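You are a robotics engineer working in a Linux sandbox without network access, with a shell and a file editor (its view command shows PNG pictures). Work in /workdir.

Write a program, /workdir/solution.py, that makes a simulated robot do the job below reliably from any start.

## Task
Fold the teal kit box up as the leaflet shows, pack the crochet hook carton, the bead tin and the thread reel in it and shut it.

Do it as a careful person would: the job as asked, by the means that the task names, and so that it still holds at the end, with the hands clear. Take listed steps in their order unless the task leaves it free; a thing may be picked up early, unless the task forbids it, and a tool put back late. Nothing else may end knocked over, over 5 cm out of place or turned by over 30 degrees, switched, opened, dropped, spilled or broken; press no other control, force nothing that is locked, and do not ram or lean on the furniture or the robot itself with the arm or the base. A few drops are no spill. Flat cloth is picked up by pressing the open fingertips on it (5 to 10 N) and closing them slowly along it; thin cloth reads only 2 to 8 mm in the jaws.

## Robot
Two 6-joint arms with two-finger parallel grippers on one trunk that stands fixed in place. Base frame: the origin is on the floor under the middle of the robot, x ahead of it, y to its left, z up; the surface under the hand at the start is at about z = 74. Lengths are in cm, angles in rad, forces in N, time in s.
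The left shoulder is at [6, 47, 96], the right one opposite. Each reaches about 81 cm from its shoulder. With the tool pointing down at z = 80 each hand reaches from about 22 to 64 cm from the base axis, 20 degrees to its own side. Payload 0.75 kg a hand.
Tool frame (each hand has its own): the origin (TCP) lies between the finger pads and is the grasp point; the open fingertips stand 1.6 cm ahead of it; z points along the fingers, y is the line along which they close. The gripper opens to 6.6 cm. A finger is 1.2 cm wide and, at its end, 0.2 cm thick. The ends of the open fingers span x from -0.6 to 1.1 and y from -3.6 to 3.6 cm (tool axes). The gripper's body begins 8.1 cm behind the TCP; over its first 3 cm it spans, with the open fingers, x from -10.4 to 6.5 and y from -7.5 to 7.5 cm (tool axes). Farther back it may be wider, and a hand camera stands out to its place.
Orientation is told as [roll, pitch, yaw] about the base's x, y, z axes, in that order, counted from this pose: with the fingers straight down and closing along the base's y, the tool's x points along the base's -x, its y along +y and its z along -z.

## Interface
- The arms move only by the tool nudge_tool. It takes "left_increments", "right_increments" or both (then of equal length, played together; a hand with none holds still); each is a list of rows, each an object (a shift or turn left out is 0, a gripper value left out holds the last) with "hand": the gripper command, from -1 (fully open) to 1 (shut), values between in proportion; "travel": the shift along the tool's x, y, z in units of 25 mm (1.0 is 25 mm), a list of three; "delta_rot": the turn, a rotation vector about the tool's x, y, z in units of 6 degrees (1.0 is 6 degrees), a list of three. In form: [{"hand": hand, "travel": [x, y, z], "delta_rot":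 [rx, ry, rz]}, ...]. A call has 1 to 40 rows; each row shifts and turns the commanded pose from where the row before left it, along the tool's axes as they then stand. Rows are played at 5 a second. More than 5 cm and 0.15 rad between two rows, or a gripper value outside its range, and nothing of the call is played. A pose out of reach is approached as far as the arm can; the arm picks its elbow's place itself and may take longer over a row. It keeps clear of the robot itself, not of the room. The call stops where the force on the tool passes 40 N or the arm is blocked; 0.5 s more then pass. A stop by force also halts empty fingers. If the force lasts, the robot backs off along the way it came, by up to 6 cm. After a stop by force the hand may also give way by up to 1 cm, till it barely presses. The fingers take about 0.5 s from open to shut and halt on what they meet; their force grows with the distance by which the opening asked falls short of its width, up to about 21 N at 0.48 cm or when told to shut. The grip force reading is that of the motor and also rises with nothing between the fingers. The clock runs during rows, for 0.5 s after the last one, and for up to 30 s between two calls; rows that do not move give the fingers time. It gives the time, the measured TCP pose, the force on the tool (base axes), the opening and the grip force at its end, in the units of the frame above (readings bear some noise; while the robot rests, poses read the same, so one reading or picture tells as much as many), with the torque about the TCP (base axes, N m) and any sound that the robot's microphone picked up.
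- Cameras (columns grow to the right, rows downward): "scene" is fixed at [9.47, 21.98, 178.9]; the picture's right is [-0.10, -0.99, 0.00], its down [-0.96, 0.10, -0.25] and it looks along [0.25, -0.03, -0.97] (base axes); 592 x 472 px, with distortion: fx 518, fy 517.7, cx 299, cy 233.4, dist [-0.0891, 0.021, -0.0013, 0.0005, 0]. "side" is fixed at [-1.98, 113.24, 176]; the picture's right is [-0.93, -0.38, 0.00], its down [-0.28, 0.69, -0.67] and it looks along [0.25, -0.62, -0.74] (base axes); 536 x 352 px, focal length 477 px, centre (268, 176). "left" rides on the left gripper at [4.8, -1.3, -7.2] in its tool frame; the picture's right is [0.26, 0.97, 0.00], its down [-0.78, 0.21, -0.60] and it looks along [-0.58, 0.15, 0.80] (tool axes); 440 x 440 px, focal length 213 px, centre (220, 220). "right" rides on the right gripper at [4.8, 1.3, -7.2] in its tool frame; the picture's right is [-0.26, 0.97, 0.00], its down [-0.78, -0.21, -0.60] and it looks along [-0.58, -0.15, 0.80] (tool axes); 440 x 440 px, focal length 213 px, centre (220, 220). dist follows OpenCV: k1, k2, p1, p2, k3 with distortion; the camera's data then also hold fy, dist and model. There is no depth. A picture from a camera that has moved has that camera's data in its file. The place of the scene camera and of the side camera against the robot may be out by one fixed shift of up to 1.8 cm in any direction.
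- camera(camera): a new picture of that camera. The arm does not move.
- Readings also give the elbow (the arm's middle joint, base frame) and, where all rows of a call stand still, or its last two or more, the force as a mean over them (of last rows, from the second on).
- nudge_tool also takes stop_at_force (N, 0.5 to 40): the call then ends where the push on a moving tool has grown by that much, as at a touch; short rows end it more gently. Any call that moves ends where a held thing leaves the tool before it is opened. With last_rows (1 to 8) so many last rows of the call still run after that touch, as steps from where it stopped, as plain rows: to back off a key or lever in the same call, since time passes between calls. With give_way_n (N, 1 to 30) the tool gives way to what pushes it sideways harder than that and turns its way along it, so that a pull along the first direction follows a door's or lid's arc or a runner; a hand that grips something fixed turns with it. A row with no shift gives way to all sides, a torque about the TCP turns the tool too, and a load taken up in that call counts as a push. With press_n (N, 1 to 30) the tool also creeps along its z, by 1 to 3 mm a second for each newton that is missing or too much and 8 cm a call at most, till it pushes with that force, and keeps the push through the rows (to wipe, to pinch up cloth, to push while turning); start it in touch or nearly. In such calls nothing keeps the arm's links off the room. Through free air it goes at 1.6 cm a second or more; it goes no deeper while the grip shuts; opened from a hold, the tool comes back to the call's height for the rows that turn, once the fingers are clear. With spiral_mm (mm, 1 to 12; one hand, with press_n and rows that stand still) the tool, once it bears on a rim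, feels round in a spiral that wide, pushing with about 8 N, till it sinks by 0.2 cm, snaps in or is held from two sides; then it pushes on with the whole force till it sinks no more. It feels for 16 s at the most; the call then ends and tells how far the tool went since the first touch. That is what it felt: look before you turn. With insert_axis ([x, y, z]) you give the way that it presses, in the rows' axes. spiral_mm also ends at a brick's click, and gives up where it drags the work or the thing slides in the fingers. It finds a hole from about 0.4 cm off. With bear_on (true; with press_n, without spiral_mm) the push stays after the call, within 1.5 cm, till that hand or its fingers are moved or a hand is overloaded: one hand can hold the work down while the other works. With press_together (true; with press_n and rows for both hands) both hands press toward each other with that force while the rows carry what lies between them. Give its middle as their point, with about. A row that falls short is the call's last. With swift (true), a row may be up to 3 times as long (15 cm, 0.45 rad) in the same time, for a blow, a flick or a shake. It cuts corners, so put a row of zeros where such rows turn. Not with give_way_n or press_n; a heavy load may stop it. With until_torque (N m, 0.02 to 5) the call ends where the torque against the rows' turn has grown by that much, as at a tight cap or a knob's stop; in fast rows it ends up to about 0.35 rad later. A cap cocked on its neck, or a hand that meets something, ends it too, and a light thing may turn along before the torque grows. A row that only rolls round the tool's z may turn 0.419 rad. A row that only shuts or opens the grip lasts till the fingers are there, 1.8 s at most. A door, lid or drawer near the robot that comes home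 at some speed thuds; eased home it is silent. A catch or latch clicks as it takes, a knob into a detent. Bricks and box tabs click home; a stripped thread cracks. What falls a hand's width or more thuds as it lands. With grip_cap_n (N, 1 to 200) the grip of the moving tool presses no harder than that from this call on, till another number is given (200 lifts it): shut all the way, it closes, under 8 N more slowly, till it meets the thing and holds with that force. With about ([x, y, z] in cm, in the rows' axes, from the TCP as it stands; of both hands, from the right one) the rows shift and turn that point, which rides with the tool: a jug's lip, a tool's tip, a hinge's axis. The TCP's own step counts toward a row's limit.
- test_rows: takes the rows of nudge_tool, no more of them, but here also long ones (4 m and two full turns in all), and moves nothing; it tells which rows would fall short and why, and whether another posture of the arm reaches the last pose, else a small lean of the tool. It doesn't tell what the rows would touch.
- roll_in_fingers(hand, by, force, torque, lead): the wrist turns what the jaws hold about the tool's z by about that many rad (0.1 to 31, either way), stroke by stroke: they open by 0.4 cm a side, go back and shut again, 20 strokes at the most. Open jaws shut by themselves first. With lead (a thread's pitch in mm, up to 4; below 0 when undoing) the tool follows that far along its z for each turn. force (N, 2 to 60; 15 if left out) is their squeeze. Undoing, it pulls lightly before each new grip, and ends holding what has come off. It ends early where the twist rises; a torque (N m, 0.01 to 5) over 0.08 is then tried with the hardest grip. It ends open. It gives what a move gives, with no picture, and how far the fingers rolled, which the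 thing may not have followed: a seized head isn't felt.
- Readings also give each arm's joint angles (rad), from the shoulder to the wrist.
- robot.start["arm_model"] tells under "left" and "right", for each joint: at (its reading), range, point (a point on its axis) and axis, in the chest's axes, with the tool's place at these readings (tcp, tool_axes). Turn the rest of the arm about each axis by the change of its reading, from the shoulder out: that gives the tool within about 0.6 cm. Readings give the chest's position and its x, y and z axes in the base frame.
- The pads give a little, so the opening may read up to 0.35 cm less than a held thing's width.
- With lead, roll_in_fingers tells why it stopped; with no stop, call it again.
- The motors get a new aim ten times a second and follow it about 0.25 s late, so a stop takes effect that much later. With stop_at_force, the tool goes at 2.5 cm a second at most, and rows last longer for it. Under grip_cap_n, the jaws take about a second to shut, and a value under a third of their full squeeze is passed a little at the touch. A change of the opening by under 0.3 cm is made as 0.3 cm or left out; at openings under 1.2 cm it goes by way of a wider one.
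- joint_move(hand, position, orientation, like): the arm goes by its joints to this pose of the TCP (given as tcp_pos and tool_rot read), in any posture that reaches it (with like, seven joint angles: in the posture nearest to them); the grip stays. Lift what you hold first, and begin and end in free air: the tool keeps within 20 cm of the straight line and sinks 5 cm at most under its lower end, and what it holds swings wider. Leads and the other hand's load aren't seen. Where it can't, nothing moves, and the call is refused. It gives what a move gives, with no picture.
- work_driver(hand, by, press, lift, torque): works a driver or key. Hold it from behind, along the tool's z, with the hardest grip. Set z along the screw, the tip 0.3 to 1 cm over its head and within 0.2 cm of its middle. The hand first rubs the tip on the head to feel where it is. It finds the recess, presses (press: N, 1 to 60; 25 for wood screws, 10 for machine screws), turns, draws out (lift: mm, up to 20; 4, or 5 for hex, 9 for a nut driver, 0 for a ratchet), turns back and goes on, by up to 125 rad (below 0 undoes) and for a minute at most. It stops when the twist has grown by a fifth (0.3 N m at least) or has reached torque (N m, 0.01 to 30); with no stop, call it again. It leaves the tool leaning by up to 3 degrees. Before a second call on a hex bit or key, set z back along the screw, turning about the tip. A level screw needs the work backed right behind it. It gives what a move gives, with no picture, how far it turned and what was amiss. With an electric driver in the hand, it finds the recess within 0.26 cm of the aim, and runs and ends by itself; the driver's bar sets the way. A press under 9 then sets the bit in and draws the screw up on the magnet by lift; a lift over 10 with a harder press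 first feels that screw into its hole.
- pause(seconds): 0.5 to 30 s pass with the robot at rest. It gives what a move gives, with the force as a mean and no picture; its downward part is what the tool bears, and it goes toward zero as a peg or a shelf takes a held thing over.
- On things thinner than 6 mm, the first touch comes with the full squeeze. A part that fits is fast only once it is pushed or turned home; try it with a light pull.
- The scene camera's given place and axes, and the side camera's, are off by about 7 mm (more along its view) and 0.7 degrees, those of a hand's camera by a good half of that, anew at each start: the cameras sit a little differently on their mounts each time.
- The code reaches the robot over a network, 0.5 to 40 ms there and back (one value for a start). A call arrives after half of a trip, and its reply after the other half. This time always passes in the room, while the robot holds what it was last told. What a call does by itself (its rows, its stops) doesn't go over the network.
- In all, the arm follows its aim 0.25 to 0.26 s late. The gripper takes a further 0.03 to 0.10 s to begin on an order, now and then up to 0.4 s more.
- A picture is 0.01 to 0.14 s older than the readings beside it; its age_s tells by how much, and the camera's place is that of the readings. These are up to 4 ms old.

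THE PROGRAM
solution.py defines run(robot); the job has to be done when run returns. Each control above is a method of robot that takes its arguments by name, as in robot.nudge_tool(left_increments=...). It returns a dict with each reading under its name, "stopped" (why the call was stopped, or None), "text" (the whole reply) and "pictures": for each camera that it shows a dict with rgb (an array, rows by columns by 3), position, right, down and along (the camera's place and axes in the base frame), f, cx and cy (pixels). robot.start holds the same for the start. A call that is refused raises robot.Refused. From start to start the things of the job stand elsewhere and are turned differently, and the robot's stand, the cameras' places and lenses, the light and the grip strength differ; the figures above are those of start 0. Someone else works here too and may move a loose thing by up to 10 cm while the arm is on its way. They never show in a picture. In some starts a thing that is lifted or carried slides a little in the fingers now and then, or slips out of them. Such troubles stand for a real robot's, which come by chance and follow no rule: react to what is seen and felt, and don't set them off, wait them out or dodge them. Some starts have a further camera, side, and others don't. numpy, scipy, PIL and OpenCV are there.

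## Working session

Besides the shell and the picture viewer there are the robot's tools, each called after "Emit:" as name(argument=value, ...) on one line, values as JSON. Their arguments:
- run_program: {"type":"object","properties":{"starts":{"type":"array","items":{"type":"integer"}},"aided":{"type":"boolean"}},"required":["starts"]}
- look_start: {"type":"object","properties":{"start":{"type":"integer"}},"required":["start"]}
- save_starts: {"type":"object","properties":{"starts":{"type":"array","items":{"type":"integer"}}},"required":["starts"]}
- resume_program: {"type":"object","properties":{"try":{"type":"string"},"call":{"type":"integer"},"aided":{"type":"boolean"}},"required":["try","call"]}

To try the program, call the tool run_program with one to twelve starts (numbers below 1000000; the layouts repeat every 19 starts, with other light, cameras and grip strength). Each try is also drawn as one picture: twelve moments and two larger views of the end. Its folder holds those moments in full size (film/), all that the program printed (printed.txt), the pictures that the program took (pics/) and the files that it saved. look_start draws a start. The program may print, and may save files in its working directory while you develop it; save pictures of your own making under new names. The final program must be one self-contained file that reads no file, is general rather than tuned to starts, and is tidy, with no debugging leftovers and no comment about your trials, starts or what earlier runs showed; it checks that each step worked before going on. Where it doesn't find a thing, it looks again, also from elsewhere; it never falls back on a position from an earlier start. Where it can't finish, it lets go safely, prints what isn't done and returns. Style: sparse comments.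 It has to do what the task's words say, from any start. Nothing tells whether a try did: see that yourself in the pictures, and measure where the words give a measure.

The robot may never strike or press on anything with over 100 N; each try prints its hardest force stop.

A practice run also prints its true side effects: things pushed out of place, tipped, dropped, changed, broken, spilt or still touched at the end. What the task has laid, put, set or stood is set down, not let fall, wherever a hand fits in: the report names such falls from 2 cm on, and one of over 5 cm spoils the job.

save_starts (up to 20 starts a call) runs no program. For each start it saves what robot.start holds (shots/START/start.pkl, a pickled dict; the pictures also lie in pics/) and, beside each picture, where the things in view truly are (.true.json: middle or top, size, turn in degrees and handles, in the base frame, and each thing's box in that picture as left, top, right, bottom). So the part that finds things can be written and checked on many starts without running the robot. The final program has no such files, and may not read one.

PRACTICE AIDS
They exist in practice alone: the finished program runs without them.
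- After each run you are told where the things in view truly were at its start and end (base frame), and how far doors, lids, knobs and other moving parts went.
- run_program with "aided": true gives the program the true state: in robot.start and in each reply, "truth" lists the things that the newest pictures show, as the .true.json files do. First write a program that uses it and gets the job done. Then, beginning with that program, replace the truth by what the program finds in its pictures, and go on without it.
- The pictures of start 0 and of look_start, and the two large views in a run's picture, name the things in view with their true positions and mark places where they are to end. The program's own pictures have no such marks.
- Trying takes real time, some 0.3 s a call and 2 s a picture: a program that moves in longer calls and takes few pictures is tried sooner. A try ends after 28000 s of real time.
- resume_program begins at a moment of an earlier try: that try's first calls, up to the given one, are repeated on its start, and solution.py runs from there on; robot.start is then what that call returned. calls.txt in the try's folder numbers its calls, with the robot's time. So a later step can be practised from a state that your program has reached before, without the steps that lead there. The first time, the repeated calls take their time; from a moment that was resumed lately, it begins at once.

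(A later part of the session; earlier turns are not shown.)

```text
truly, parts that move: teal kit box left front ear turns from 90 (shut) to 0 (open) degrees: -0 at the start, -46.4 to 158.8 on the way, 89.6 at the end; teal kit box left side turns from 90 (shut) to 0 (open) degrees: -0 at the start, -0 to 153.6 on the way, 89.8 at the end; teal kit box front wall turns from 90 (shut) to 0 (open) degrees: -0 at the start, -0.2 to 90.6 on the way, 89.5 at the end; teal kit box wall top turns from 90 (shut) to 0 (open) degrees: -0 at the start, -0.1 to 96.3 on the way, 94.8 at the end; teal kit box inner wall turns from 90 (shut) to 0 (open) degrees: -0 at the start, -0.1 to 126.6 on the way, 84.4 at the end; teal kit box left back ear turns from 90 (shut) to 0 (open) degrees: 0 at the start, -46.4 to 92.3 on the way, 89.5 at the end; teal kit box back wall turns from 90 (shut) to 0 (open) degrees: -0 at the start, -13.9 to 90.5 on the way, 87.9 at the end; teal kit box right front ear turns from 90 (shut) to 0 (open) degrees: -0 at the start, -49.9 to 160.8 on the way, 89.6 at the end
0@0 1@36 2@64 3@175 4@200 5@203 6@235 7@264 8@280 9@372 10@416 11@441 12@485 calls 509 839s

fw=90 t=95 iw=84 bw=88 l=94 fl=86 ns=90 nw=93 nfe=90 nbe=90 fs=90 fw=93 ffe=90 fbe=90 box [39.4, -0.4, 74.1] 0.0 t0

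start 36: the program ran to its end; ended at 1148 s after 691 calls; force stops 10, the hardest at 48 N; side effects: none; picture: runs/056_start36/film.png
truly, at the start (base frame, cm): teal kit box middle [32.4, 20.2, 74.1], turned 14.0 degrees; crochet hook carton middle [41.7, -21.4, 74.8], turned 16.0 degrees; teal kit box inside top [32.4, 20.3, 74.2], turned 14.0 degrees; bead tin middle [31.1, -11.0, 74.9], turned -107.0 degrees; thread reel middle [39.8, -3.4, 74.9], turned -62.0 degrees; teal kit box front wall middle [35.1, 9.4, 74.1], turned to -0.0 degrees (shut 90.0, open 0.0); teal kit box wall top middle [35.8, 6.5, 74.1], turned to -0.0 degrees (shut 90.0, open 0.0); teal kit box inner wall middle [36.5, 3.7, 74.1], turned to -0.0 degrees (shut 90.0, open 0.0); teal kit box left front ear middle [24.2, 6.7, 74.1], turned to -0.0 degrees (shut 90.0, open 0.0); teal kit box left side middle [21.4, 17.5, 74.1], turned to -0.0 degrees (shut 90.0, open 0.0); teal kit box right front ear middle [46.0, 12.1, 74.1], turned to -0.0 degrees (shut 90.0, open 0.0); teal kit box right side middle [43.4, 23.0, 74.1], turned to -0.0 degrees (shut 90.0, open 0.0); teal kit box back wall middle [29.7, 31.1, 74.1], turned to -0.0 degrees (shut 90.0, open 0.0); teal kit box left back ear middle [18.8, 28.3, 74.1], turned to 0.0 degrees (shut 90.0, open 0.0); teal kit box right back ear middle [40.7, 33.7, 74.1], turned to 0.0 degrees (shut 90.0, open 0.0); teal kit box lid middle [27.1, 41.5, 74.1], turned to -0.0 degrees (shut 90.0, open 0.0)
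truly, at the end (base frame, cm): teal kit box middle [39.1, -1.9, 74.1], turned 0.0 degrees; crochet hook carton middle [39.3, 1.8, 75.0], turned 0.0 degrees; teal kit box inside top [39.1, -1.7, 74.2], turned 0.0 degrees; bead tin middle [35.6, -4.1, 75.1], turned -156.0 degrees; thread reel middle [42.8, -4.0, 75.1], turned -128.0 degrees; small bead cup middle [44.0, -68.5, 75.3], turned -90.0 degrees; teal kit box wall top middle [39.1, -10.1, 79.5], turned to 94.9 degrees (shut 90.0, open 0.0); teal kit box left front ear middle [33.4, -10.1, 76.8], turned to 89.6 degrees (shut 90.0, open 0.0); teal kit box front wall middle [39.1, -10.3, 76.8], turned to 89.5 degrees (shut 90.0, open 0.0); cone seat middle [40.0, -78.0, 75.1], turned -90.0 degrees; teal kit box inner wall middle [39.1, -9.8, 76.8], turned to 84.3 degrees (shut 90.0, open 0.0); lime thread cone middle [49.0, -77.0, 79.9], turned -90.0 degrees; teal kit box lid flap middle [39.1, -9.5, 76.6], turned to 85.7 degrees (shut 90.0, open 0.0); teal kit box right front ear middle [44.8, -10.1, 76.8], turned to 89.6 degrees (shut 90.0, open 0.0); teal kit box left back ear middle [33.4, 6.4, 76.8], turned to 89.5 degrees (shut 90.0, open 0.0); teal kit box back wall middle [39.1, 6.7, 76.8], turned to 87.9 degrees (shut 90.0, open 0.0)
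truly, parts that move: teal kit box front wall turns from 90 (shut) to 0 (open) degrees: -0 at the start, -0.2 to 90.6 on the way, 89.5 at the end; teal kit box wall top turns from 90 (shut) to 0 (open) degrees: -0 at the start, -1.2 to 96.5 on the way, 94.9 at the end; teal kit box inner wall turns from 90 (shut) to 0 (open) degrees: -0 at the start, -0.8 to 132.4 on the way, 84.3 at the end; teal kit box left front ear turns from 90 (shut) to 0 (open) degrees: -0 at the start, -59.3 to 157.8 on the way, 89.6 at the end; teal kit box left side turns from 90 (shut) to 0 (open) degrees: -0 at the start, -0 to 157.3 on the way, 89.8 at the end; teal kit box right front ear turns from 90 (shut) to 0 (open) degrees: -0 at the start, -28.9 to 158.4 on the way, 89.6 at the end; teal kit box right side turns from 90 (shut) to 0 (open) degrees: -0 at the start, -0 to 150.6 on the way, 89.8 at the end; teal kit box back wall turns from 90 (shut) to 0 (open) degrees: -0 at the start, -8.7 to 90.5 on the way, 87.9 at the end
0@0 1@39 2@67 3@208 4@285 5@288 6@327 7@356 8@372 9@558 10@591 11@608 12@667 calls 691 1032s
633 carry: the reel did not stay in the grip
fw=90 t=95 iw=84 bw=88 l=94 fl=86 ns=90 nw=92 nfe=90 nbe=90 fs=90 fw=92 ffe=90 fbe=90 box [39.1, -1.9, 74.1] 0.0 t0

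start 37: the program ran to its end; ended at 1021 s after 626 calls; force stops 9, the hardest at 40 N; side effects: none; picture: runs/056_start37/film.png
truly, at the start (base frame, cm): teal kit box middle [39.8, 16.4, 74.1], turned -24.0 degrees; crochet hook carton middle [32.7, -15.6, 74.8], turned 10.0 degrees; teal kit box inside top [39.8, 16.5, 74.2], turned -24.0 degrees; bead tin middle [30.2, -4.6, 74.9], turned -109.0 degrees; thread reel middle [43.8, -11.7, 74.9], turned -85.0 degrees; teal kit box front wall middle [35.2, 6.2, 74.1], turned to -0.0 degrees (shut 90.0, open 0.0); teal kit box left side middle [29.5, 21.0, 74.1], turned to -0.0 degrees (shut 90.0, open 0.0); teal kit box right side middle [50.1, 11.8, 74.1], turned to -0.0 degrees (shut 90.0, open 0.0); teal kit box wall top middle [34.1, 3.5, 74.1], turned to -0.0 degrees (shut 90.0, open 0.0); teal kit box back wall middle [44.3, 26.6, 74.1], turned to -0.0 degrees (shut 90.0, open 0.0); teal kit box left front ear middle [25.0, 10.8, 74.1], turned to -0.0 degrees (shut 90.0, open 0.0); teal kit box right front ear middle [45.6, 1.6, 74.1], turned to -0.0 degrees (shut 90.0, open 0.0); teal kit box inner wall middle [32.9, 0.9, 74.1], turned to -0.0 degrees (shut 90.0, open 0.0); teal kit box left back ear middle [34.0, 31.1, 74.1], turned to 0.0 degrees (shut 90.0, open 0.0); teal kit box right back ear middle [54.6, 22.0, 74.1], turned to 0.0 degrees (shut 90.0, open 0.0); teal kit box lid middle [48.7, 36.5, 74.1], turned to 0.0 degrees (shut 90.0, open 0.0)
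truly, at the end (base frame, cm): teal kit box middle [38.8, -0.3, 74.1], turned 1.0 degrees; crochet hook carton middle [38.8, 2.9, 75.0], turned 1.0 degrees; teal kit box inside top [38.8, -0.2, 74.2], turned 1.0 degrees; bead tin middle [35.2, -2.8, 75.1], turned -151.0 degrees; thread reel middle [42.6, -2.6, 75.1], turned -130.0 degrees; small bead cup middle [44.0, -68.5, 75.3], turned -90.0 degrees; teal kit box wall top middle [38.9, -8.6, 79.5], turned to 94.7 degrees (shut 90.0, open 0.0); cone seat middle [40.0, -78.0, 75.1], turned -90.0 degrees; lime thread cone middle [49.0, -77.0, 79.9], turned -90.0 degrees; teal kit box left front ear middle [33.2, -8.6, 76.8], turned to 89.6 degrees (shut 90.0, open 0.0); teal kit box lid flap middle [38.9, -7.9, 78.5], turned to 90.9 degrees (shut 90.0, open 0.0); teal kit box front wall middle [38.9, -8.8, 76.8], turned to 89.5 degrees (shut 90.0, open 0.0); teal kit box left back ear middle [32.9, 7.8, 76.8], turned to 89.5 degrees (shut 90.0, open 0.0); teal kit box inner wall middle [38.9, -8.3, 76.8], turned to 84.5 degrees (shut 90.0, open 0.0); teal kit box back wall middle [38.7, 8.3, 76.8], turned to 87.6 degrees (shut 90.0, open 0.0); teal kit box right front ear middle [44.6, -8.5, 76.8], turned to 89.6 degrees (shut 90.0, open 0.0)
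truly, parts that move: teal kit box front wall turns from 90 (shut) to 0 (open) degrees: -0 at the start, -5.6 to 90.6 on the way, 89.5 at the end; teal kit box left side turns from 90 (shut) to 0 (open) degrees: -0 at the start, -0 to 153.1 on the way, 89.7 at the end; teal kit box right side turns from 90 (shut) to 0 (open) degrees: -0 at the start, -0 to 154 on the way, 89.7 at the end; teal kit box wall top turns from 90 (shut) to 0 (open) degrees: -0 at the start, -8.8 to 96.1 on the way, 94.7 at the end; teal kit box back wall turns from 90 (shut) to 0 (open) degrees: -0 at the start, -15.8 to 90.4 on the way, 87.6 at the end; teal kit box left front ear turns from 90 (shut) to 0 (open) degrees: -0 at the start, -41.7 to 158.3 on the way, 89.6 at the end; teal kit box right front ear turns from 90 (shut) to 0 (open) degrees: -0 at the start, -44.1 to 159.1 on the way, 89.6 at the end; teal kit box inner wall turns from 90 (shut) to 0 (open) degrees: -0 at the start, -0.2 to 140.8 on the way, 84.5 at the end
0@0 1@35 2@63 3@215 4@256 5@259 6@290 7@318 8@334 9@482 10@533 11@558 12@602 calls 626 950s

fw=90 t=95 iw=84 bw=88 l=88 fl=91 ns=90 nw=93 nfe=90 nbe=90 fs=90 fw=93 ffe=90 fbe=90 box [38.8, -0.3, 74.1] 1.0 t0

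start 23: the program ran to its end; ended at 1026 s after 599 calls; force stops 3, the hardest at 41 N; side effects: none; picture: runs/056_start23/film.png
truly, at the start (base frame, cm): teal kit box middle [43.5, 23.8, 74.1], turned -20.0 degrees; crochet hook carton middle [39.6, -14.7, 74.8], turned 4.0 degrees; teal kit box inside top [43.6, 23.9, 74.2], turned -20.0 degrees; bead tin middle [33.0, -0.7, 74.9], turned -108.0 degrees; thread reel middle [46.8, -2.3, 74.9], turned -85.0 degrees; teal kit box back wall middle [47.3, 34.3, 74.1], turned to -0.0 degrees (shut 90.0, open 0.0); teal kit box left side middle [32.9, 27.7, 74.1], turned to -0.0 degrees (shut 90.0, open 0.0); teal kit box left back ear middle [36.7, 38.1, 74.1], turned to 0.0 degrees (shut 90.0, open 0.0); teal kit box right side middle [54.2, 20.0, 74.1], turned to -0.0 degrees (shut 90.0, open 0.0); teal kit box inner wall middle [37.8, 7.8, 74.1], turned to -0.0 degrees (shut 90.0, open 0.0); teal kit box front wall middle [39.7, 13.3, 74.1], turned to -0.0 degrees (shut 90.0, open 0.0); teal kit box right back ear middle [57.9, 30.4, 74.1], turned to 0.0 degrees (shut 90.0, open 0.0); teal kit box left front ear middle [29.1, 17.2, 74.1], turned to -0.0 degrees (shut 90.0, open 0.0); teal kit box wall top middle [38.7, 10.6, 74.1], turned to -0.0 degrees (shut 90.0, open 0.0); teal kit box right front ear middle [50.3, 9.5, 74.1], turned to -0.0 degrees (shut 90.0, open 0.0); teal kit box lid middle [51.0, 44.5, 74.1], turned to 0.0 degrees (shut 90.0, open 0.0)
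truly, at the end (base frame, cm): teal kit box middle [39.1, -0.7, 74.1], turned 1.0 degrees; crochet hook carton middle [38.8, 2.5, 75.0], turned 2.0 degrees; teal kit box inside top [39.1, -0.6, 74.2], turned 1.0 degrees; bead tin middle [35.5, -3.2, 75.1], turned -126.0 degrees; thread reel middle [42.9, -3.0, 75.1], turned -129.0 degrees; small bead cup middle [49.0, -63.5, 75.3], turned -90.0 degrees; cone seat middle [45.0, -73.0, 75.1], turned -90.0 degrees; teal kit box wall top middle [39.3, -9.0, 79.5], turned to 94.9 degrees (shut 90.0, open 0.0); teal kit box left front ear middle [33.6, -9.1, 76.8], turned to 89.6 degrees (shut 90.0, open 0.0); teal kit box front wall middle [39.3, -9.2, 76.8], turned to 89.5 degrees (shut 90.0, open 0.0); lime thread cone middle [54.0, -72.0, 79.9], turned -90.0 degrees; teal kit box inner wall middle [39.3, -8.7, 76.8], turned to 84.4 degrees (shut 90.0, open 0.0); teal kit box lid flap middle [39.3, -8.4, 77.1], turned to 87.2 degrees (shut 90.0, open 0.0); teal kit box left back ear middle [33.2, 7.4, 76.8], turned to 89.5 degrees (shut 90.0, open 0.0); teal kit box right front ear middle [44.9, -8.9, 76.8], turned to 89.6 degrees (shut 90.0, open 0.0); teal kit box back wall middle [39.0, 7.8, 76.8], turned to 87.8 degrees (shut 90.0, open 0.0)
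truly, parts that move: teal kit box back wall turns from 90 (shut) to 0 (open) degrees: -0 at the start, -16.1 to 90.4 on the way, 87.8 at the end; teal kit box left side turns from 90 (shut) to 0 (open) degrees: -0 at the start, -0 to 154 on the way, 89.7 at the end; teal kit box left back ear turns from 90 (shut) to 0 (open) degrees: 0 at the start, -44.8 to 90 on the way, 89.5 at the end; teal kit box right side turns from 90 (shut) to 0 (open) degrees: -0 at the start, -0 to 156.1 on the way, 90.3 at the end; teal kit box inner wall turns from 90 (shut) to 0 (open) degrees: -0 at the start, -0.2 to 129.6 on the way, 84.4 at the end; teal kit box front wall turns from 90 (shut) to 0 (open) degrees: -0 at the start, -0.2 to 90.6 on the way, 89.5 at the end; teal kit box right back ear turns from 90 (shut) to 0 (open) degrees: 0 at the start, -52.3 to 90.8 on the way, 89.5 at the end; teal kit box left front ear turns from 90 (shut) to 0 (open) degrees: -0 at the start, -44.9 to 159.8 on the way, 89.6 at the end
0@0 1@37 2@76 3@207 4@242 5@254 6@286 7@317 8@333 9@479 10@514 11@531 12@575 calls 599 933s
54 carry: the tin did not stay in the grip
fw=90 t=95 iw=84 bw=88 l=93 fl=87 ns=90 nw=95 nfe=90 nbe=90 fs=90 fw=93 ffe=90 fbe=90 box [39.1, -0.7, 74.1] 1.0 t0

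start 24: the program ran to its end; ended at 955 s after 560 calls; force stops 3, the hardest at 41 N; side effects: none; picture: runs/056_start24/film.png
truly, at the start (base frame, cm): teal kit box middle [46.8, 6.6, 74.1], turned -1.0 degrees; crochet hook carton middle [41.3, -33.9, 74.8], turned -35.0 degrees; teal kit box inside top [46.8, 6.7, 74.2], turned -1.0 degrees; bead tin middle [33.6, -22.1, 74.9], turned -60.0 degrees; thread reel middle [55.9, -17.4, 74.9], turned -78.0 degrees; teal kit box left side middle [35.5, 6.8, 74.1], turned to -0.0 degrees (shut 90.0, open 0.0); teal kit box left back ear middle [35.7, 17.9, 74.1], turned to 0.0 degrees (shut 90.0, open 0.0); teal kit box left front ear middle [35.3, -4.3, 74.1], turned to -0.0 degrees (shut 90.0, open 0.0); teal kit box back wall middle [47.0, 17.8, 74.1], turned to -0.0 degrees (shut 90.0, open 0.0); teal kit box front wall middle [46.6, -4.6, 74.1], turned to -0.0 degrees (shut 90.0, open 0.0); teal kit box wall top middle [46.5, -7.5, 74.1], turned to -0.0 degrees (shut 90.0, open 0.0); teal kit box inner wall middle [46.4, -10.4, 74.1], turned to -0.0 degrees (shut 90.0, open 0.0); teal kit box left lid wing middle [36.8, 29.1, 74.1], turned to 0.0 degrees (shut 90.0, open 0.0); teal kit box right side middle [58.1, 6.4, 74.1], turned to -0.0 degrees (shut 90.0, open 0.0); teal kit box lid middle [47.2, 28.6, 74.1], turned to 0.0 degrees (shut 90.0, open 0.0); teal kit box right back ear middle [58.3, 17.5, 74.1], turned to 0.0 degrees (shut 90.0, open 0.0)
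truly, at the end (base frame, cm): teal kit box middle [39.6, -0.6, 74.1], turned 2.0 degrees; crochet hook carton middle [39.3, 3.0, 75.0], turned 3.0 degrees; teal kit box inside top [39.6, -0.5, 74.2], turned 2.0 degrees; bead tin middle [36.0, -2.7, 75.1], turned -84.0 degrees; thread reel middle [43.4, -2.2, 75.1], turned -168.0 degrees; teal kit box wall top middle [39.8, -8.8, 79.5], turned to 94.9 degrees (shut 90.0, open 0.0); teal kit box left front ear middle [34.1, -9.0, 76.8], turned to 89.6 degrees (shut 90.0, open 0.0); teal kit box front wall middle [39.8, -9.1, 76.8], turned to 89.5 degrees (shut 90.0, open 0.0); teal kit box inner wall middle [39.8, -8.6, 76.8], turned to 84.4 degrees (shut 90.0, open 0.0); teal kit box lid flap middle [39.8, -8.2, 76.6], turned to 85.7 degrees (shut 90.0, open 0.0); teal kit box left back ear middle [33.6, 7.5, 76.8], turned to 89.5 degrees (shut 90.0, open 0.0); teal kit box back wall middle [39.3, 8.0, 76.8], turned to 87.9 degrees (shut 90.0, open 0.0); teal kit box right front ear middle [45.5, -8.7, 76.8], turned to 89.6 degrees (shut 90.0, open 0.0)
truly, parts that move: teal kit box left side turns from 90 (shut) to 0 (open) degrees: -0 at the start, -0 to 149 on the way, 89.8 at the end; teal kit box left back ear turns from 90 (shut) to 0 (open) degrees: 0 at the start, -27.5 to 90.1 on the way, 89.5 at the end; teal kit box left front ear turns from 90 (shut) to 0 (open) degrees: -0 at the start, -27.5 to 161.1 on the way, 89.6 at the end; teal kit box back wall turns from 90 (shut) to 0 (open) degrees: -0 at the start, -11.2 to 90.4 on the way, 87.9 at the end; teal kit box front wall turns from 90 (shut) to 0 (open) degrees: -0 at the start, -0.3 to 90.6 on the way, 89.5 at the end; teal kit box wall top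 turns from 90 (shut) to 0 (open) degrees: -0 at the start, -0.1 to 96.4 on the way, 94.9 at the end; teal kit box inner wall turns from 90 (shut) to 0 (open) degrees: -0 at the start, -0.7 to 128.5 on the way, 84.4 at the end; teal kit box left lid wing turns from 90 (shut) to 0 (open) degrees: 0 at the start, 0 to 157.9 on the way, 91.3 at the end
0@0 1@36 2@75 3@202 4@251 5@254 6@285 7@316 8@332 9@422 10@475 11@492 12@536 calls 560 892s
44 carry: the tin did not stay in the grip
fw=90 t=95 iw=84 bw=88 l=94 fl=86 ns=90 nw=91 nfe=90 nbe=90 fs=90 fw=91 ffe=90 fbe=90 box [39.6, -0.6, 74.1] 2.0 t0

start 25: the program ran to its end; ended at 1069 s after 661 calls; force stops 6, the hardest at 42 N; side effects: none; picture: runs/056_start25/film.png
truly, at the start (base frame, cm): teal kit box middle [38.8, 19.3, 74.1], turned -35.0 degrees; crochet hook carton middle [39.6, -18.6, 74.8], turned -3.0 degrees; teal kit box inside top [38.8, 19.4, 74.2], turned -35.0 degrees; bead tin middle [29.3, -2.3, 74.9], turned -103.0 degrees; thread reel middle [38.6, -4.8, 74.9], turned -60.0 degrees; teal kit box back wall middle [45.2, 28.4, 74.1], turned to -0.0 degrees (shut 90.0, open 0.0); teal kit box left side middle [29.5, 25.7, 74.1], turned to -0.0 degrees (shut 90.0, open 0.0); teal kit box left back ear middle [35.9, 34.8, 74.1], turned to 0.0 degrees (shut 90.0, open 0.0); teal kit box right side middle [48.1, 12.8, 74.1], turned to -0.0 degrees (shut 90.0, open 0.0); teal kit box right back ear middle [54.4, 21.9, 74.1], turned to 0.0 degrees (shut 90.0, open 0.0); teal kit box right front ear middle [41.7, 3.7, 74.1], turned to -0.0 degrees (shut 90.0, open 0.0); teal kit box inner wall middle [29.1, 5.3, 74.1], turned to -0.0 degrees (shut 90.0, open 0.0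); teal kit box front wall middle [32.4, 10.1, 74.1], turned to -0.0 degrees (shut 90.0, open 0.0); teal kit box wall top middle [30.7, 7.7, 74.1], turned to -0.0 degrees (shut 90.0, open 0.0); teal kit box lid middle [51.3, 37.3, 74.1], turned to 0.0 degrees (shut 90.0, open 0.0); teal kit box left front ear middle [23.2, 16.6, 74.1], turned to -0.0 degrees (shut 90.0, open 0.0)
truly, at the end (base frame, cm): teal kit box middle [38.0, -1.2, 74.1], turned -1.0 degrees; crochet hook carton middle [38.3, 2.3, 75.0], turned 0.0 degrees; teal kit box inside top [38.0, -1.0, 74.2], turned -1.0 degrees; bead tin middle [34.5, -3.3, 75.1], turned -127.0 degrees; thread reel middle [41.7, -3.1, 75.1], turned -105.0 degrees; small bead cup middle [49.0, -68.5, 75.3], turned -90.0 degrees; teal kit box wall top middle [37.8, -9.4, 79.5], turned to 94.8 degrees (shut 90.0, open 0.0); teal kit box left front ear middle [32.1, -9.3, 76.8], turned to 89.6 degrees (shut 90.0, open 0.0); teal kit box front wall middle [37.8, -9.6, 76.8], turned to 89.5 degrees (shut 90.0, open 0.0); teal kit box inner wall middle [37.8, -9.1, 76.8], turned to 84.4 degrees (shut 90.0, open 0.0); teal kit box lid flap middle [37.8, -8.8, 77.1], turned to 87.4 degrees (shut 90.0, open 0.0); cone seat middle [45.0, -78.0, 75.1], turned -90.0 degrees; teal kit box left back ear middle [32.5, 7.2, 76.8], turned to 89.5 degrees (shut 90.0, open 0.0); teal kit box right front ear middle [43.5, -9.5, 76.8], turned to 89.6 degrees (shut 90.0, open 0.0); teal kit box back wall middle [38.2, 7.4, 76.8], turned to 87.8 degrees (shut 90.0, open 0.0); lime thread cone middle [54.0, -77.0, 79.9], turned -90.0 degrees
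truly, parts that move: teal kit box back wall turns from 90 (shut) to 0 (open) degrees: -0 at the start, -13.5 to 90.5 on the way, 87.8 at the end; teal kit box left side turns from 90 (shut) to 0 (open) degrees: -0 at the start, -0 to 150.4 on the way, 89.7 at the end; teal kit box left back ear turns from 90 (shut) to 0 (open) degrees: 0 at the start, -28.3 to 90 on the way, 89.5 at the end; teal kit box right side turns from 90 (shut) to 0 (open) degrees: -0 at the start, -0 to 156.8 on the way, 89.7 at the end; teal kit box right back ear turns from 90 (shut) to 0 (open) degrees: 0 at the start, -54.8 to 93.8 on the way, 89.5 at the end; teal kit box right front ear turns from 90 (shut) to 0 (open) degrees: -0 at the start, -54.9 to 157.2 on the way, 89.6 at the end; teal kit box inner wall turns from 90 (shut) to 0 (open) degrees: -0 at the start, -0.3 to 139.7 on the way, 84.4 at the end; teal kit box front wall turns from 90 (shut) to 0 (open) degrees: -0 at the start, -0.2 to 90.6 on the way, 89.5 at the end
0@0 1@36 2@64 3@179 4@222 5@225 6@257 7@287 8@303 9@519 10@568 11@593 12@637 calls 661 997s

fw=90 t=95 iw=84 bw=88 l=92 fl=87 ns=90 nw=94 nfe=90 nbe=90 fs=90 fw=91 ffe=90 fbe=90 box [38.0, -1.2, 74.1] -1.0 t0

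start 26: the program ran to its end; ended at 817 s after 470 calls; force stops 6, the hardest at 46 N; side effects: kit box lid is still touched; picture: runs/056_start26/film.png
truly, at the start (base frame, cm): teal kit box middle [45.0, 18.6, 74.1], turned 3.0 degrees; crochet hook carton middle [50.2, -17.2, 74.8], turned 13.0 degrees; teal kit box inside top [45.0, 18.7, 74.2], turned 3.0 degrees; bead tin middle [37.2, -10.7, 74.9], turned -88.0 degrees; thread reel middle [50.9, -6.4, 74.9], turned -121.0 degrees; teal kit box left side middle [33.7, 17.9, 74.1], turned to -0.0 degrees (shut 90.0, open 0.0); teal kit box left back ear middle [33.0, 29.0, 74.1], turned to 0.0 degrees (shut 90.0, open 0.0); teal kit box back wall middle [44.3, 29.7, 74.1], turned to -0.0 degrees (shut 90.0, open 0.0); teal kit box left front ear middle [34.4, 6.7, 74.1], turned to -0.0 degrees (shut 90.0, open 0.0); teal kit box front wall middle [45.6, 7.4, 74.1], turned to -0.0 degrees (shut 90.0, open 0.0); teal kit box left lid wing middle [33.2, 40.2, 74.1], turned to 0.0 degrees (shut 90.0, open 0.0); teal kit box wall top middle [45.8, 4.5, 74.1], turned to -0.0 degrees (shut 90.0, open 0.0); teal kit box right side middle [56.3, 19.2, 74.1], turned to -0.0 degrees (shut 90.0, open 0.0); teal kit box lid middle [43.6, 40.5, 74.1], turned to 0.0 degrees (shut 90.0, open 0.0); teal kit box right back ear middle [55.5, 30.3, 74.1], turned to 0.0 degrees (shut 90.0, open 0.0); teal kit box inner wall middle [46.0, 1.6, 74.1], turned to -0.0 degrees (shut 90.0, open 0.0)
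truly, at the end (base frame, cm): teal kit box middle [53.6, 49.6, 101.9], turned 80.0 degrees; crochet hook carton middle [52.1, -22.0, 74.8], turned 89.0 degrees; teal kit box inside top [53.5, 49.5, 101.9], turned 80.0 degrees; bead tin middle [36.1, -26.1, 74.9], turned -88.0 degrees; thread reel middle [58.0, -24.2, 74.9], turned -144.0 degrees; teal kit box left lid wing middle [30.7, 46.8, 93.5], turned to 0.4 degrees (shut 90.0, open 0.0); teal kit box lid middle [31.7, 50.9, 103.0], turned to -4.0 degrees (shut 90.0, open 0.0); teal kit box lid flap middle [21.4, 52.1, 103.2], turned to 1.1 degrees (shut 90.0, open 0.0); teal kit box back wall middle [42.5, 49.8, 102.6], turned to -3.0 degrees (shut 90.0, open 0.0); teal kit box right lid wing middle [31.7, 52.2, 111.3], turned to 93.8 degrees (shut 90.0, open 0.0); teal kit box left back ear middle [45.0, 44.9, 98.3], turned to 88.3 degrees (shut 90.0, open 0.0); teal kit box right back ear middle [45.7, 49.5, 108.7], turned to 87.1 degrees (shut 90.0, open 0.0); teal kit box left side middle [53.1, 43.7, 95.1], turned to 89.6 degrees (shut 90.0, open 0.0); teal kit box right side middle [54.3, 50.5, 110.8], turned to 90.9 degrees (shut 90.0, open 0.0); teal kit box left front ear middle [61.5, 44.8, 97.2], turned to 89.6 degrees (shut 90.0, open 0.0); teal kit box inner wall middle [61.6, 47.1, 102.4], turned to 84.7 degrees (shut 90.0, open 0.0)
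truly, parts that move: teal kit box left side turns from 90 (shut) to 0 (open) degrees: -0 at the start, -0 to 147 on the way, 89.6 at the end; teal kit box left back ear turns from 90 (shut) to 0 (open) degrees: 0 at the start, -21.6 to 89.1 on the way, 88.3 at the end; teal kit box back wall turns from 90 (shut) to 0 (open) degrees: -0 at the start, -11.6 to 0.3 on the way, -3 at the end; teal kit box left front ear turns from 90 (shut) to 0 (open) degrees: -0 at the start, -21.6 to 161.9 on the way, 89.6 at the end; teal kit box front wall turns from 90 (shut) to 0 (open) degrees: -0 at the start, -0.2 to 90.6 on the way, 89.5 at the end; teal kit box left lid wing turns from 90 (shut) to 0 (open) degrees: 0 at the start, 0 to 0.5 on the way, 0.4 at the end; teal kit box wall top turns from 90 (shut) to 0 (open) degrees: -0 at the start, -0.4 to 96.3 on the way, 94.5 at the end; teal kit box right side turns from 90 (shut) to 0 (open) degrees: -0 at the start, -0 to 158.6 on the way, 90.9 at the end
Stopped, as a place is beyond the right arm. Not done: fold the wings, fold the flap, raise the back wall, pack the things, shut the lid.
0@0 1@37 2@65 3@203 4@227 5@239 6@271 7@301 8@322 calls 470 781s
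466 travel: a place is beyond the right arm; 468 travel: a place is beyond the right arm
fw=90 t=94 iw=85 bw=-3 l=-4 fl=1 ns=90 nfe=90 nbe=88 fs=91 fw=94 ffe=90 fbe=87 box [53.6, 49.6, 101.9] 80.0 t67

start 21: the program ran to its end; ended at 1002 s after 579 calls; force stops 1, the hardest at 40 N; side effects: none; picture: runs/056_start21/film.png
truly, at the start (base frame, cm): teal kit box middle [46.5, 6.9, 74.1], turned -5.0 degrees; crochet hook carton middle [48.7, -27.4, 74.8], turned 29.0 degrees; teal kit box inside top [46.5, 7.0, 74.2], turned -5.0 degrees; bead tin middle [43.2, -17.1, 74.9], turned -57.0 degrees; thread reel middle [59.7, -13.8, 74.9], turned -64.0 degrees; teal kit box left side middle [35.2, 7.9, 74.1], turned to -0.0 degrees (shut 90.0, open 0.0); teal kit box left back ear middle [36.2, 18.9, 74.1], turned to 0.0 degrees (shut 90.0, open 0.0); teal kit box left front ear middle [34.3, -3.2, 74.1], turned to -0.0 degrees (shut 90.0, open 0.0); teal kit box back wall middle [47.5, 18.1, 74.1], turned to -0.0 degrees (shut 90.0, open 0.0); teal kit box front wall middle [45.6, -4.2, 74.1], turned to -0.0 degrees (shut 90.0, open 0.0); teal kit box left lid wing middle [38.0, 30.1, 74.1], turned to 0.0 degrees (shut 90.0, open 0.0); teal kit box wall top middle [45.3, -7.1, 74.1], turned to -0.0 degrees (shut 90.0, open 0.0); teal kit box lid middle [48.4, 28.8, 74.1], turned to 0.0 degrees (shut 90.0, open 0.0); teal kit box inner wall middle [45.1, -10.0, 74.1], turned to -0.0 degrees (shut 90.0, open 0.0); teal kit box right side middle [57.8, 6.0, 74.1], turned to -0.0 degrees (shut 90.0, open 0.0); teal kit box right back ear middle [58.7, 17.0, 74.1], turned to 0.0 degrees (shut 90.0, open 0.0)
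truly, at the end (base frame, cm): teal kit box middle [39.8, -0.8, 74.1], turned -1.0 degrees; crochet hook carton middle [39.8, 2.6, 75.0], turned -1.0 degrees; teal kit box inside top [39.8, -0.7, 74.2], turned -1.0 degrees; bead tin middle [36.1, -3.0, 75.1], turned -57.0 degrees; thread reel middle [43.5, -3.5, 75.1], turned -108.0 degrees; teal kit box wall top middle [39.7, -9.1, 79.5], turned to 94.8 degrees (shut 90.0, open 0.0); teal kit box left front ear middle [34.0, -9.0, 76.8], turned to 89.6 degrees (shut 90.0, open 0.0); teal kit box front wall middle [39.7, -9.3, 76.8], turned to 89.5 degrees (shut 90.0, open 0.0); teal kit box left back ear middle [34.1, 7.5, 76.8], turned to 89.5 degrees (shut 90.0, open 0.0); teal kit box inner wall middle [39.7, -8.8, 76.8], turned to 84.5 degrees (shut 90.0, open 0.0); teal kit box lid flap middle [39.7, -8.4, 76.8], turned to 86.5 degrees (shut 90.0, open 0.0); teal kit box back wall middle [39.9, 7.8, 76.8], turned to 87.8 degrees (shut 90.0, open 0.0); teal kit box right front ear middle [45.4, -9.1, 76.8], turned to 89.6 degrees (shut 90.0, open 0.0)
truly, parts that move: teal kit box left side turns from 90 (shut) to 0 (open) degrees: -0 at the start, -0 to 150.9 on the way, 89.7 at the end; teal kit box left back ear turns from 90 (shut) to 0 (open) degrees: 0 at the start, -30 to 91.3 on the way, 89.5 at the end; teal kit box left front ear turns from 90 (shut) to 0 (open) degrees: -0 at the start, -30.1 to 160.7 on the way, 89.6 at the end; teal kit box back wall turns from 90 (shut) to 0 (open) degrees: -0 at the start, -9.1 to 90.5 on the way, 87.8 at the end; teal kit box front wall turns from 90 (shut) to 0 (open) degrees: -0 at the start, -0.2 to 90.6 on the way, 89.5 at the end; teal kit box left lid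 wing turns from 90 (shut) to 0 (open) degrees: 0 at the start, 0 to 157.6 on the way, 91.6 at the end; teal kit box wall top turns from 90 (shut) to 0 (open) degrees: -0 at the start, -0.8 to 96.1 on the way, 94.8 at the end; teal kit box lid turns from 90 (shut) to 0 (open) degrees: 0 at the start, -0.3 to 93.4 on the way, 93.4 at the end
0@0 1@61 2@89 3@240 4@275 5@278 6@310 7@340 8@356 9@453 10@485 11@511 12@555 calls 579 937s
25 travel: a place is beyond the right arm
fw=90 t=95 iw=84 bw=88 l=93 fl=86 ns=90 nw=92 nfe=90 nbe=90 fs=90 fw=94 ffe=90 fbe=90 box [39.8, -0.8, 74.1] -1.0 t0

start 22: the program ran to its end; ended at 1020 s after 594 calls; force stops 5, the hardest at 41 N; side effects: none; picture: runs/056_start22/film.png
truly, at the start (base frame, cm): teal kit box middle [38.4, 22.2, 74.1], turned 19.0 degrees; crochet hook carton middle [36.2, -20.3, 74.8], turned -15.0 degrees; teal kit box inside top [38.4, 22.3, 74.2], turned 19.0 degrees; bead tin middle [29.8, -10.9, 74.9], turned -96.0 degrees; thread reel middle [38.3, -8.7, 74.9], turned -57.0 degrees; teal kit box left side middle [27.7, 18.4, 74.1], turned to -0.0 degrees (shut 90.0, open 0.0); teal kit box front wall middle [42.1, 11.6, 74.1], turned to -0.0 degrees (shut 90.0, open 0.0); teal kit box back wall middle [34.7, 32.7, 74.1], turned to -0.0 degrees (shut 90.0, open 0.0); teal kit box left front ear middle [31.5, 7.9, 74.1], turned to -0.0 degrees (shut 90.0, open 0.0); teal kit box right side middle [49.1, 25.9, 74.1], turned to -0.0 degrees (shut 90.0, open 0.0); teal kit box wall top middle [43.1, 8.9, 74.1], turned to -0.0 degrees (shut 90.0, open 0.0); teal kit box left back ear middle [24.1, 28.9, 74.1], turned to 0.0 degrees (shut 90.0, open 0.0); teal kit box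 inner wall middle [44.1, 6.1, 74.1], turned to -0.0 degrees (shut 90.0, open 0.0); teal kit box right front ear middle [52.7, 15.4, 74.1], turned to -0.0 degrees (shut 90.0, open 0.0); teal kit box right back ear middle [45.3, 36.4, 74.1], turned to 0.0 degrees (shut 90.0, open 0.0); teal kit box lid middle [31.1, 42.9, 74.1], turned to 0.0 degrees (shut 90.0, open 0.0)
truly, at the end (base frame, cm): teal kit box middle [39.9, -1.3, 74.1], turned 2.0 degrees; crochet hook carton middle [40.1, 2.0, 75.0], turned 2.0 degrees; teal kit box inside top [39.9, -1.2, 74.2], turned 2.0 degrees; bead tin middle [36.3, -3.9, 75.1], turned -118.0 degrees; thread reel middle [43.9, -3.3, 75.1], turned -100.0 degrees; teal kit box wall top middle [40.1, -9.6, 79.5], turned to 95.1 degrees (shut 90.0, open 0.0); teal kit box left front ear middle [34.5, -9.7, 76.8], turned to 89.6 degrees (shut 90.0, open 0.0); cone seat middle [40.0, -78.0, 75.1], turned -90.0 degrees; teal kit box front wall middle [40.1, -9.8, 76.8], turned to 89.5 degrees (shut 90.0, open 0.0); teal kit box inner wall middle [40.1, -9.3, 76.8], turned to 84.1 degrees (shut 90.0, open 0.0); teal kit box lid flap middle [40.1, -8.9, 77.0], turned to 86.8 degrees (shut 90.0, open 0.0); teal kit box left back ear middle [34.0, 6.8, 76.8], turned to 89.5 degrees (shut 90.0, open 0.0); teal kit box back wall middle [39.7, 7.3, 76.8], turned to 87.8 degrees (shut 90.0, open 0.0); teal kit box right front ear middle [45.8, -9.4, 76.8], turned to 89.6 degrees (shut 90.0, open 0.0)
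truly, parts that move: teal kit box left side turns from 90 (shut) to 0 (open) degrees: -0 at the start, -0 to 152.3 on the way, 89.8 at the end; teal kit box front wall turns from 90 (shut) to 0 (open) degrees: -0 at the start, -0.2 to 90.6 on the way, 89.5 at the end; teal kit box back wall turns from 90 (shut) to 0 (open) degrees: -0 at the start, -15.5 to 90.5 on the way, 87.8 at the end; teal kit box left front ear turns from 90 (shut) to 0 (open) degrees: -0 at the start, -41.5 to 158.6 on the way, 89.6 at the end; teal kit box right side turns from 90 (shut) to 0 (open) degrees: -0 at the start, -0 to 157.3 on the way, 90.3 at the end; teal kit box wall top turns from 90 (shut) to 0 (open) degrees: -0 at the start, -1.1 to 96.6 on the way, 95.1 at the end; teal kit box left back ear turns from 90 (shut) to 0 (open) degrees: 0 at the start, -41.4 to 90 on the way, 89.5 at the end; teal kit box inner wall turns from 90 (shut) to 0 (open) degrees: -0 at the start, -0.1 to 134.2 on the way, 84.1 at the end
0@0 1@37 2@65 3@161 4@204 5@207 6@239 7@268 8@284 9@463 10@509 11@526 12@570 calls 594 935s

fw=90 t=95 iw=84 bw=88 l=93 fl=87 ns=90 nw=92 nfe=90 nbe=90 fs=90 fw=94 ffe=90 fbe=90 box [39.9, -1.3, 74.1] 2.0 t0

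start 28: the program ran to its end; ended at 1136 s after 709 calls; force stops 6, the hardest at 42 N; side effects: none; picture: runs/056_start28/film.png
truly, at the start (base frame, cm): teal kit box middle [43.1, 23.8, 74.1], turned 25.0 degrees; crochet hook carton middle [39.1, -11.4, 74.8], turned -7.0 degrees; teal kit box inside top [43.1, 23.9, 74.2], turned 25.0 degrees; bead tin middle [39.0, -1.9, 74.9], turned -103.0 degrees; thread reel middle [53.9, -0.1, 74.9], turned -122.0 degrees; teal kit box back wall middle [38.5, 33.9, 74.1], turned to -0.0 degrees (shut 90.0, open 0.0); teal kit box left side middle [32.9, 19.0, 74.1], turned to -0.0 degrees (shut 90.0, open 0.0); teal kit box left back ear middle [28.3, 29.1, 74.1], turned to 0.0 degrees (shut 90.0, open 0.0); teal kit box right side middle [53.4, 28.5, 74.1], turned to -0.0 degrees (shut 90.0, open 0.0); teal kit box front wall middle [47.8, 13.6, 74.1], turned to -0.0 degrees (shut 90.0, open 0.0); teal kit box right back ear middle [48.7, 38.6, 74.1], turned to 0.0 degrees (shut 90.0, open 0.0); teal kit box left front ear middle [37.6, 8.9, 74.1], turned to -0.0 degrees (shut 90.0, open 0.0); teal kit box wall top middle [49.1, 11.0, 74.1], turned to -0.0 degrees (shut 90.0, open 0.0); teal kit box lid middle [33.9, 43.7, 74.1], turned to 0.0 degrees (shut 90.0, open 0.0); teal kit box right front ear middle [58.1, 18.4, 74.1], turned to -0.0 degrees (shut 90.0, open 0.0); teal kit box inner wall middle [50.3, 8.3, 74.1], turned to -0.0 degrees (shut 90.0, open 0.0)
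truly, at the end (base frame, cm): teal kit box middle [39.9, 0.2, 74.1], turned 1.0 degrees; crochet hook carton middle [39.9, 3.2, 75.0], turned 2.0 degrees; teal kit box inside top [39.9, 0.3, 74.2], turned 1.0 degrees; bead tin middle [36.4, -2.2, 75.1], turned -125.0 degrees; thread reel middle [43.9, -1.9, 75.1], turned 170.0 degrees; small bead cup middle [49.0, -63.5, 75.3], turned -90.0 degrees; cone seat middle [45.0, -73.0, 75.1], turned -90.0 degrees; lime thread cone middle [54.0, -72.0, 79.9], turned -90.0 degrees; teal kit box wall top middle [40.1, -8.1, 79.5], turned to 94.8 degrees (shut 90.0, open 0.0); teal kit box left front ear middle [34.4, -8.1, 76.8], turned to 89.6 degrees (shut 90.0, open 0.0); teal kit box left back ear middle [34.1, 8.3, 76.8], turned to 89.5 degrees (shut 90.0, open 0.0); teal kit box front wall middle [40.1, -8.3, 76.8], turned to 89.5 degrees (shut 90.0, open 0.0); teal kit box back wall middle [39.8, 8.8, 76.8], turned to 87.9 degrees (shut 90.0, open 0.0); teal kit box inner wall middle [40.1, -7.8, 76.8], turned to 84.4 degrees (shut 90.0, open 0.0); teal kit box lid flap middle [40.0, -7.4, 76.6], turned to 85.7 degrees (shut 90.0, open 0.0)
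truly, parts that move: teal kit box back wall turns from 90 (shut) to 0 (open) degrees: -0 at the start, -12 to 90.4 on the way, 87.9 at the end; teal kit box left side turns from 90 (shut) to 0 (open) degrees: -0 at the start, -0 to 153.8 on the way, 89.7 at the end; teal kit box left back ear turns from 90 (shut) to 0 (open) degrees: 0 at the start, -43.3 to 91.3 on the way, 89.5 at the end; teal kit box right side turns from 90 (shut) to 0 (open) degrees: -0 at the start, -0 to 157.8 on the way, 89.7 at the end; teal kit box front wall turns from 90 (shut) to 0 (open) degrees: -0 at the start, -0.3 to 90.6 on the way, 89.5 at the end; teal kit box right back ear turns from 90 (shut) to 0 (open) degrees: 0 at the start, -59.2 to 90.4 on the way, 89.5 at the end; teal kit box left front ear turns from 90 (shut) to 0 (open) degrees: -0 at the start, -43.3 to 161.3 on the way, 89.6 at the end; teal kit box wall top turns from 90 (shut) to 0 (open) degrees: -0 at the start, -0.1 to 96.2 on the way, 94.8 at the end
0@0 1@36 2@102 3@236 4@302 5@314 6@346 7@375 8@391 9@563 10@616 11@641 12@685 calls 709 1042s
71 carry: the reel cannot be seen from close by; 90 carry: the reel cannot be seen from close by
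fw=90 t=95 iw=84 bw=88 l=94 fl=86 ns=90 nw=94 nfe=90 nbe=90 fs=90 fw=94 ffe=90 fbe=90 box [39.9, 0.2, 74.1] 1.0 t0
```

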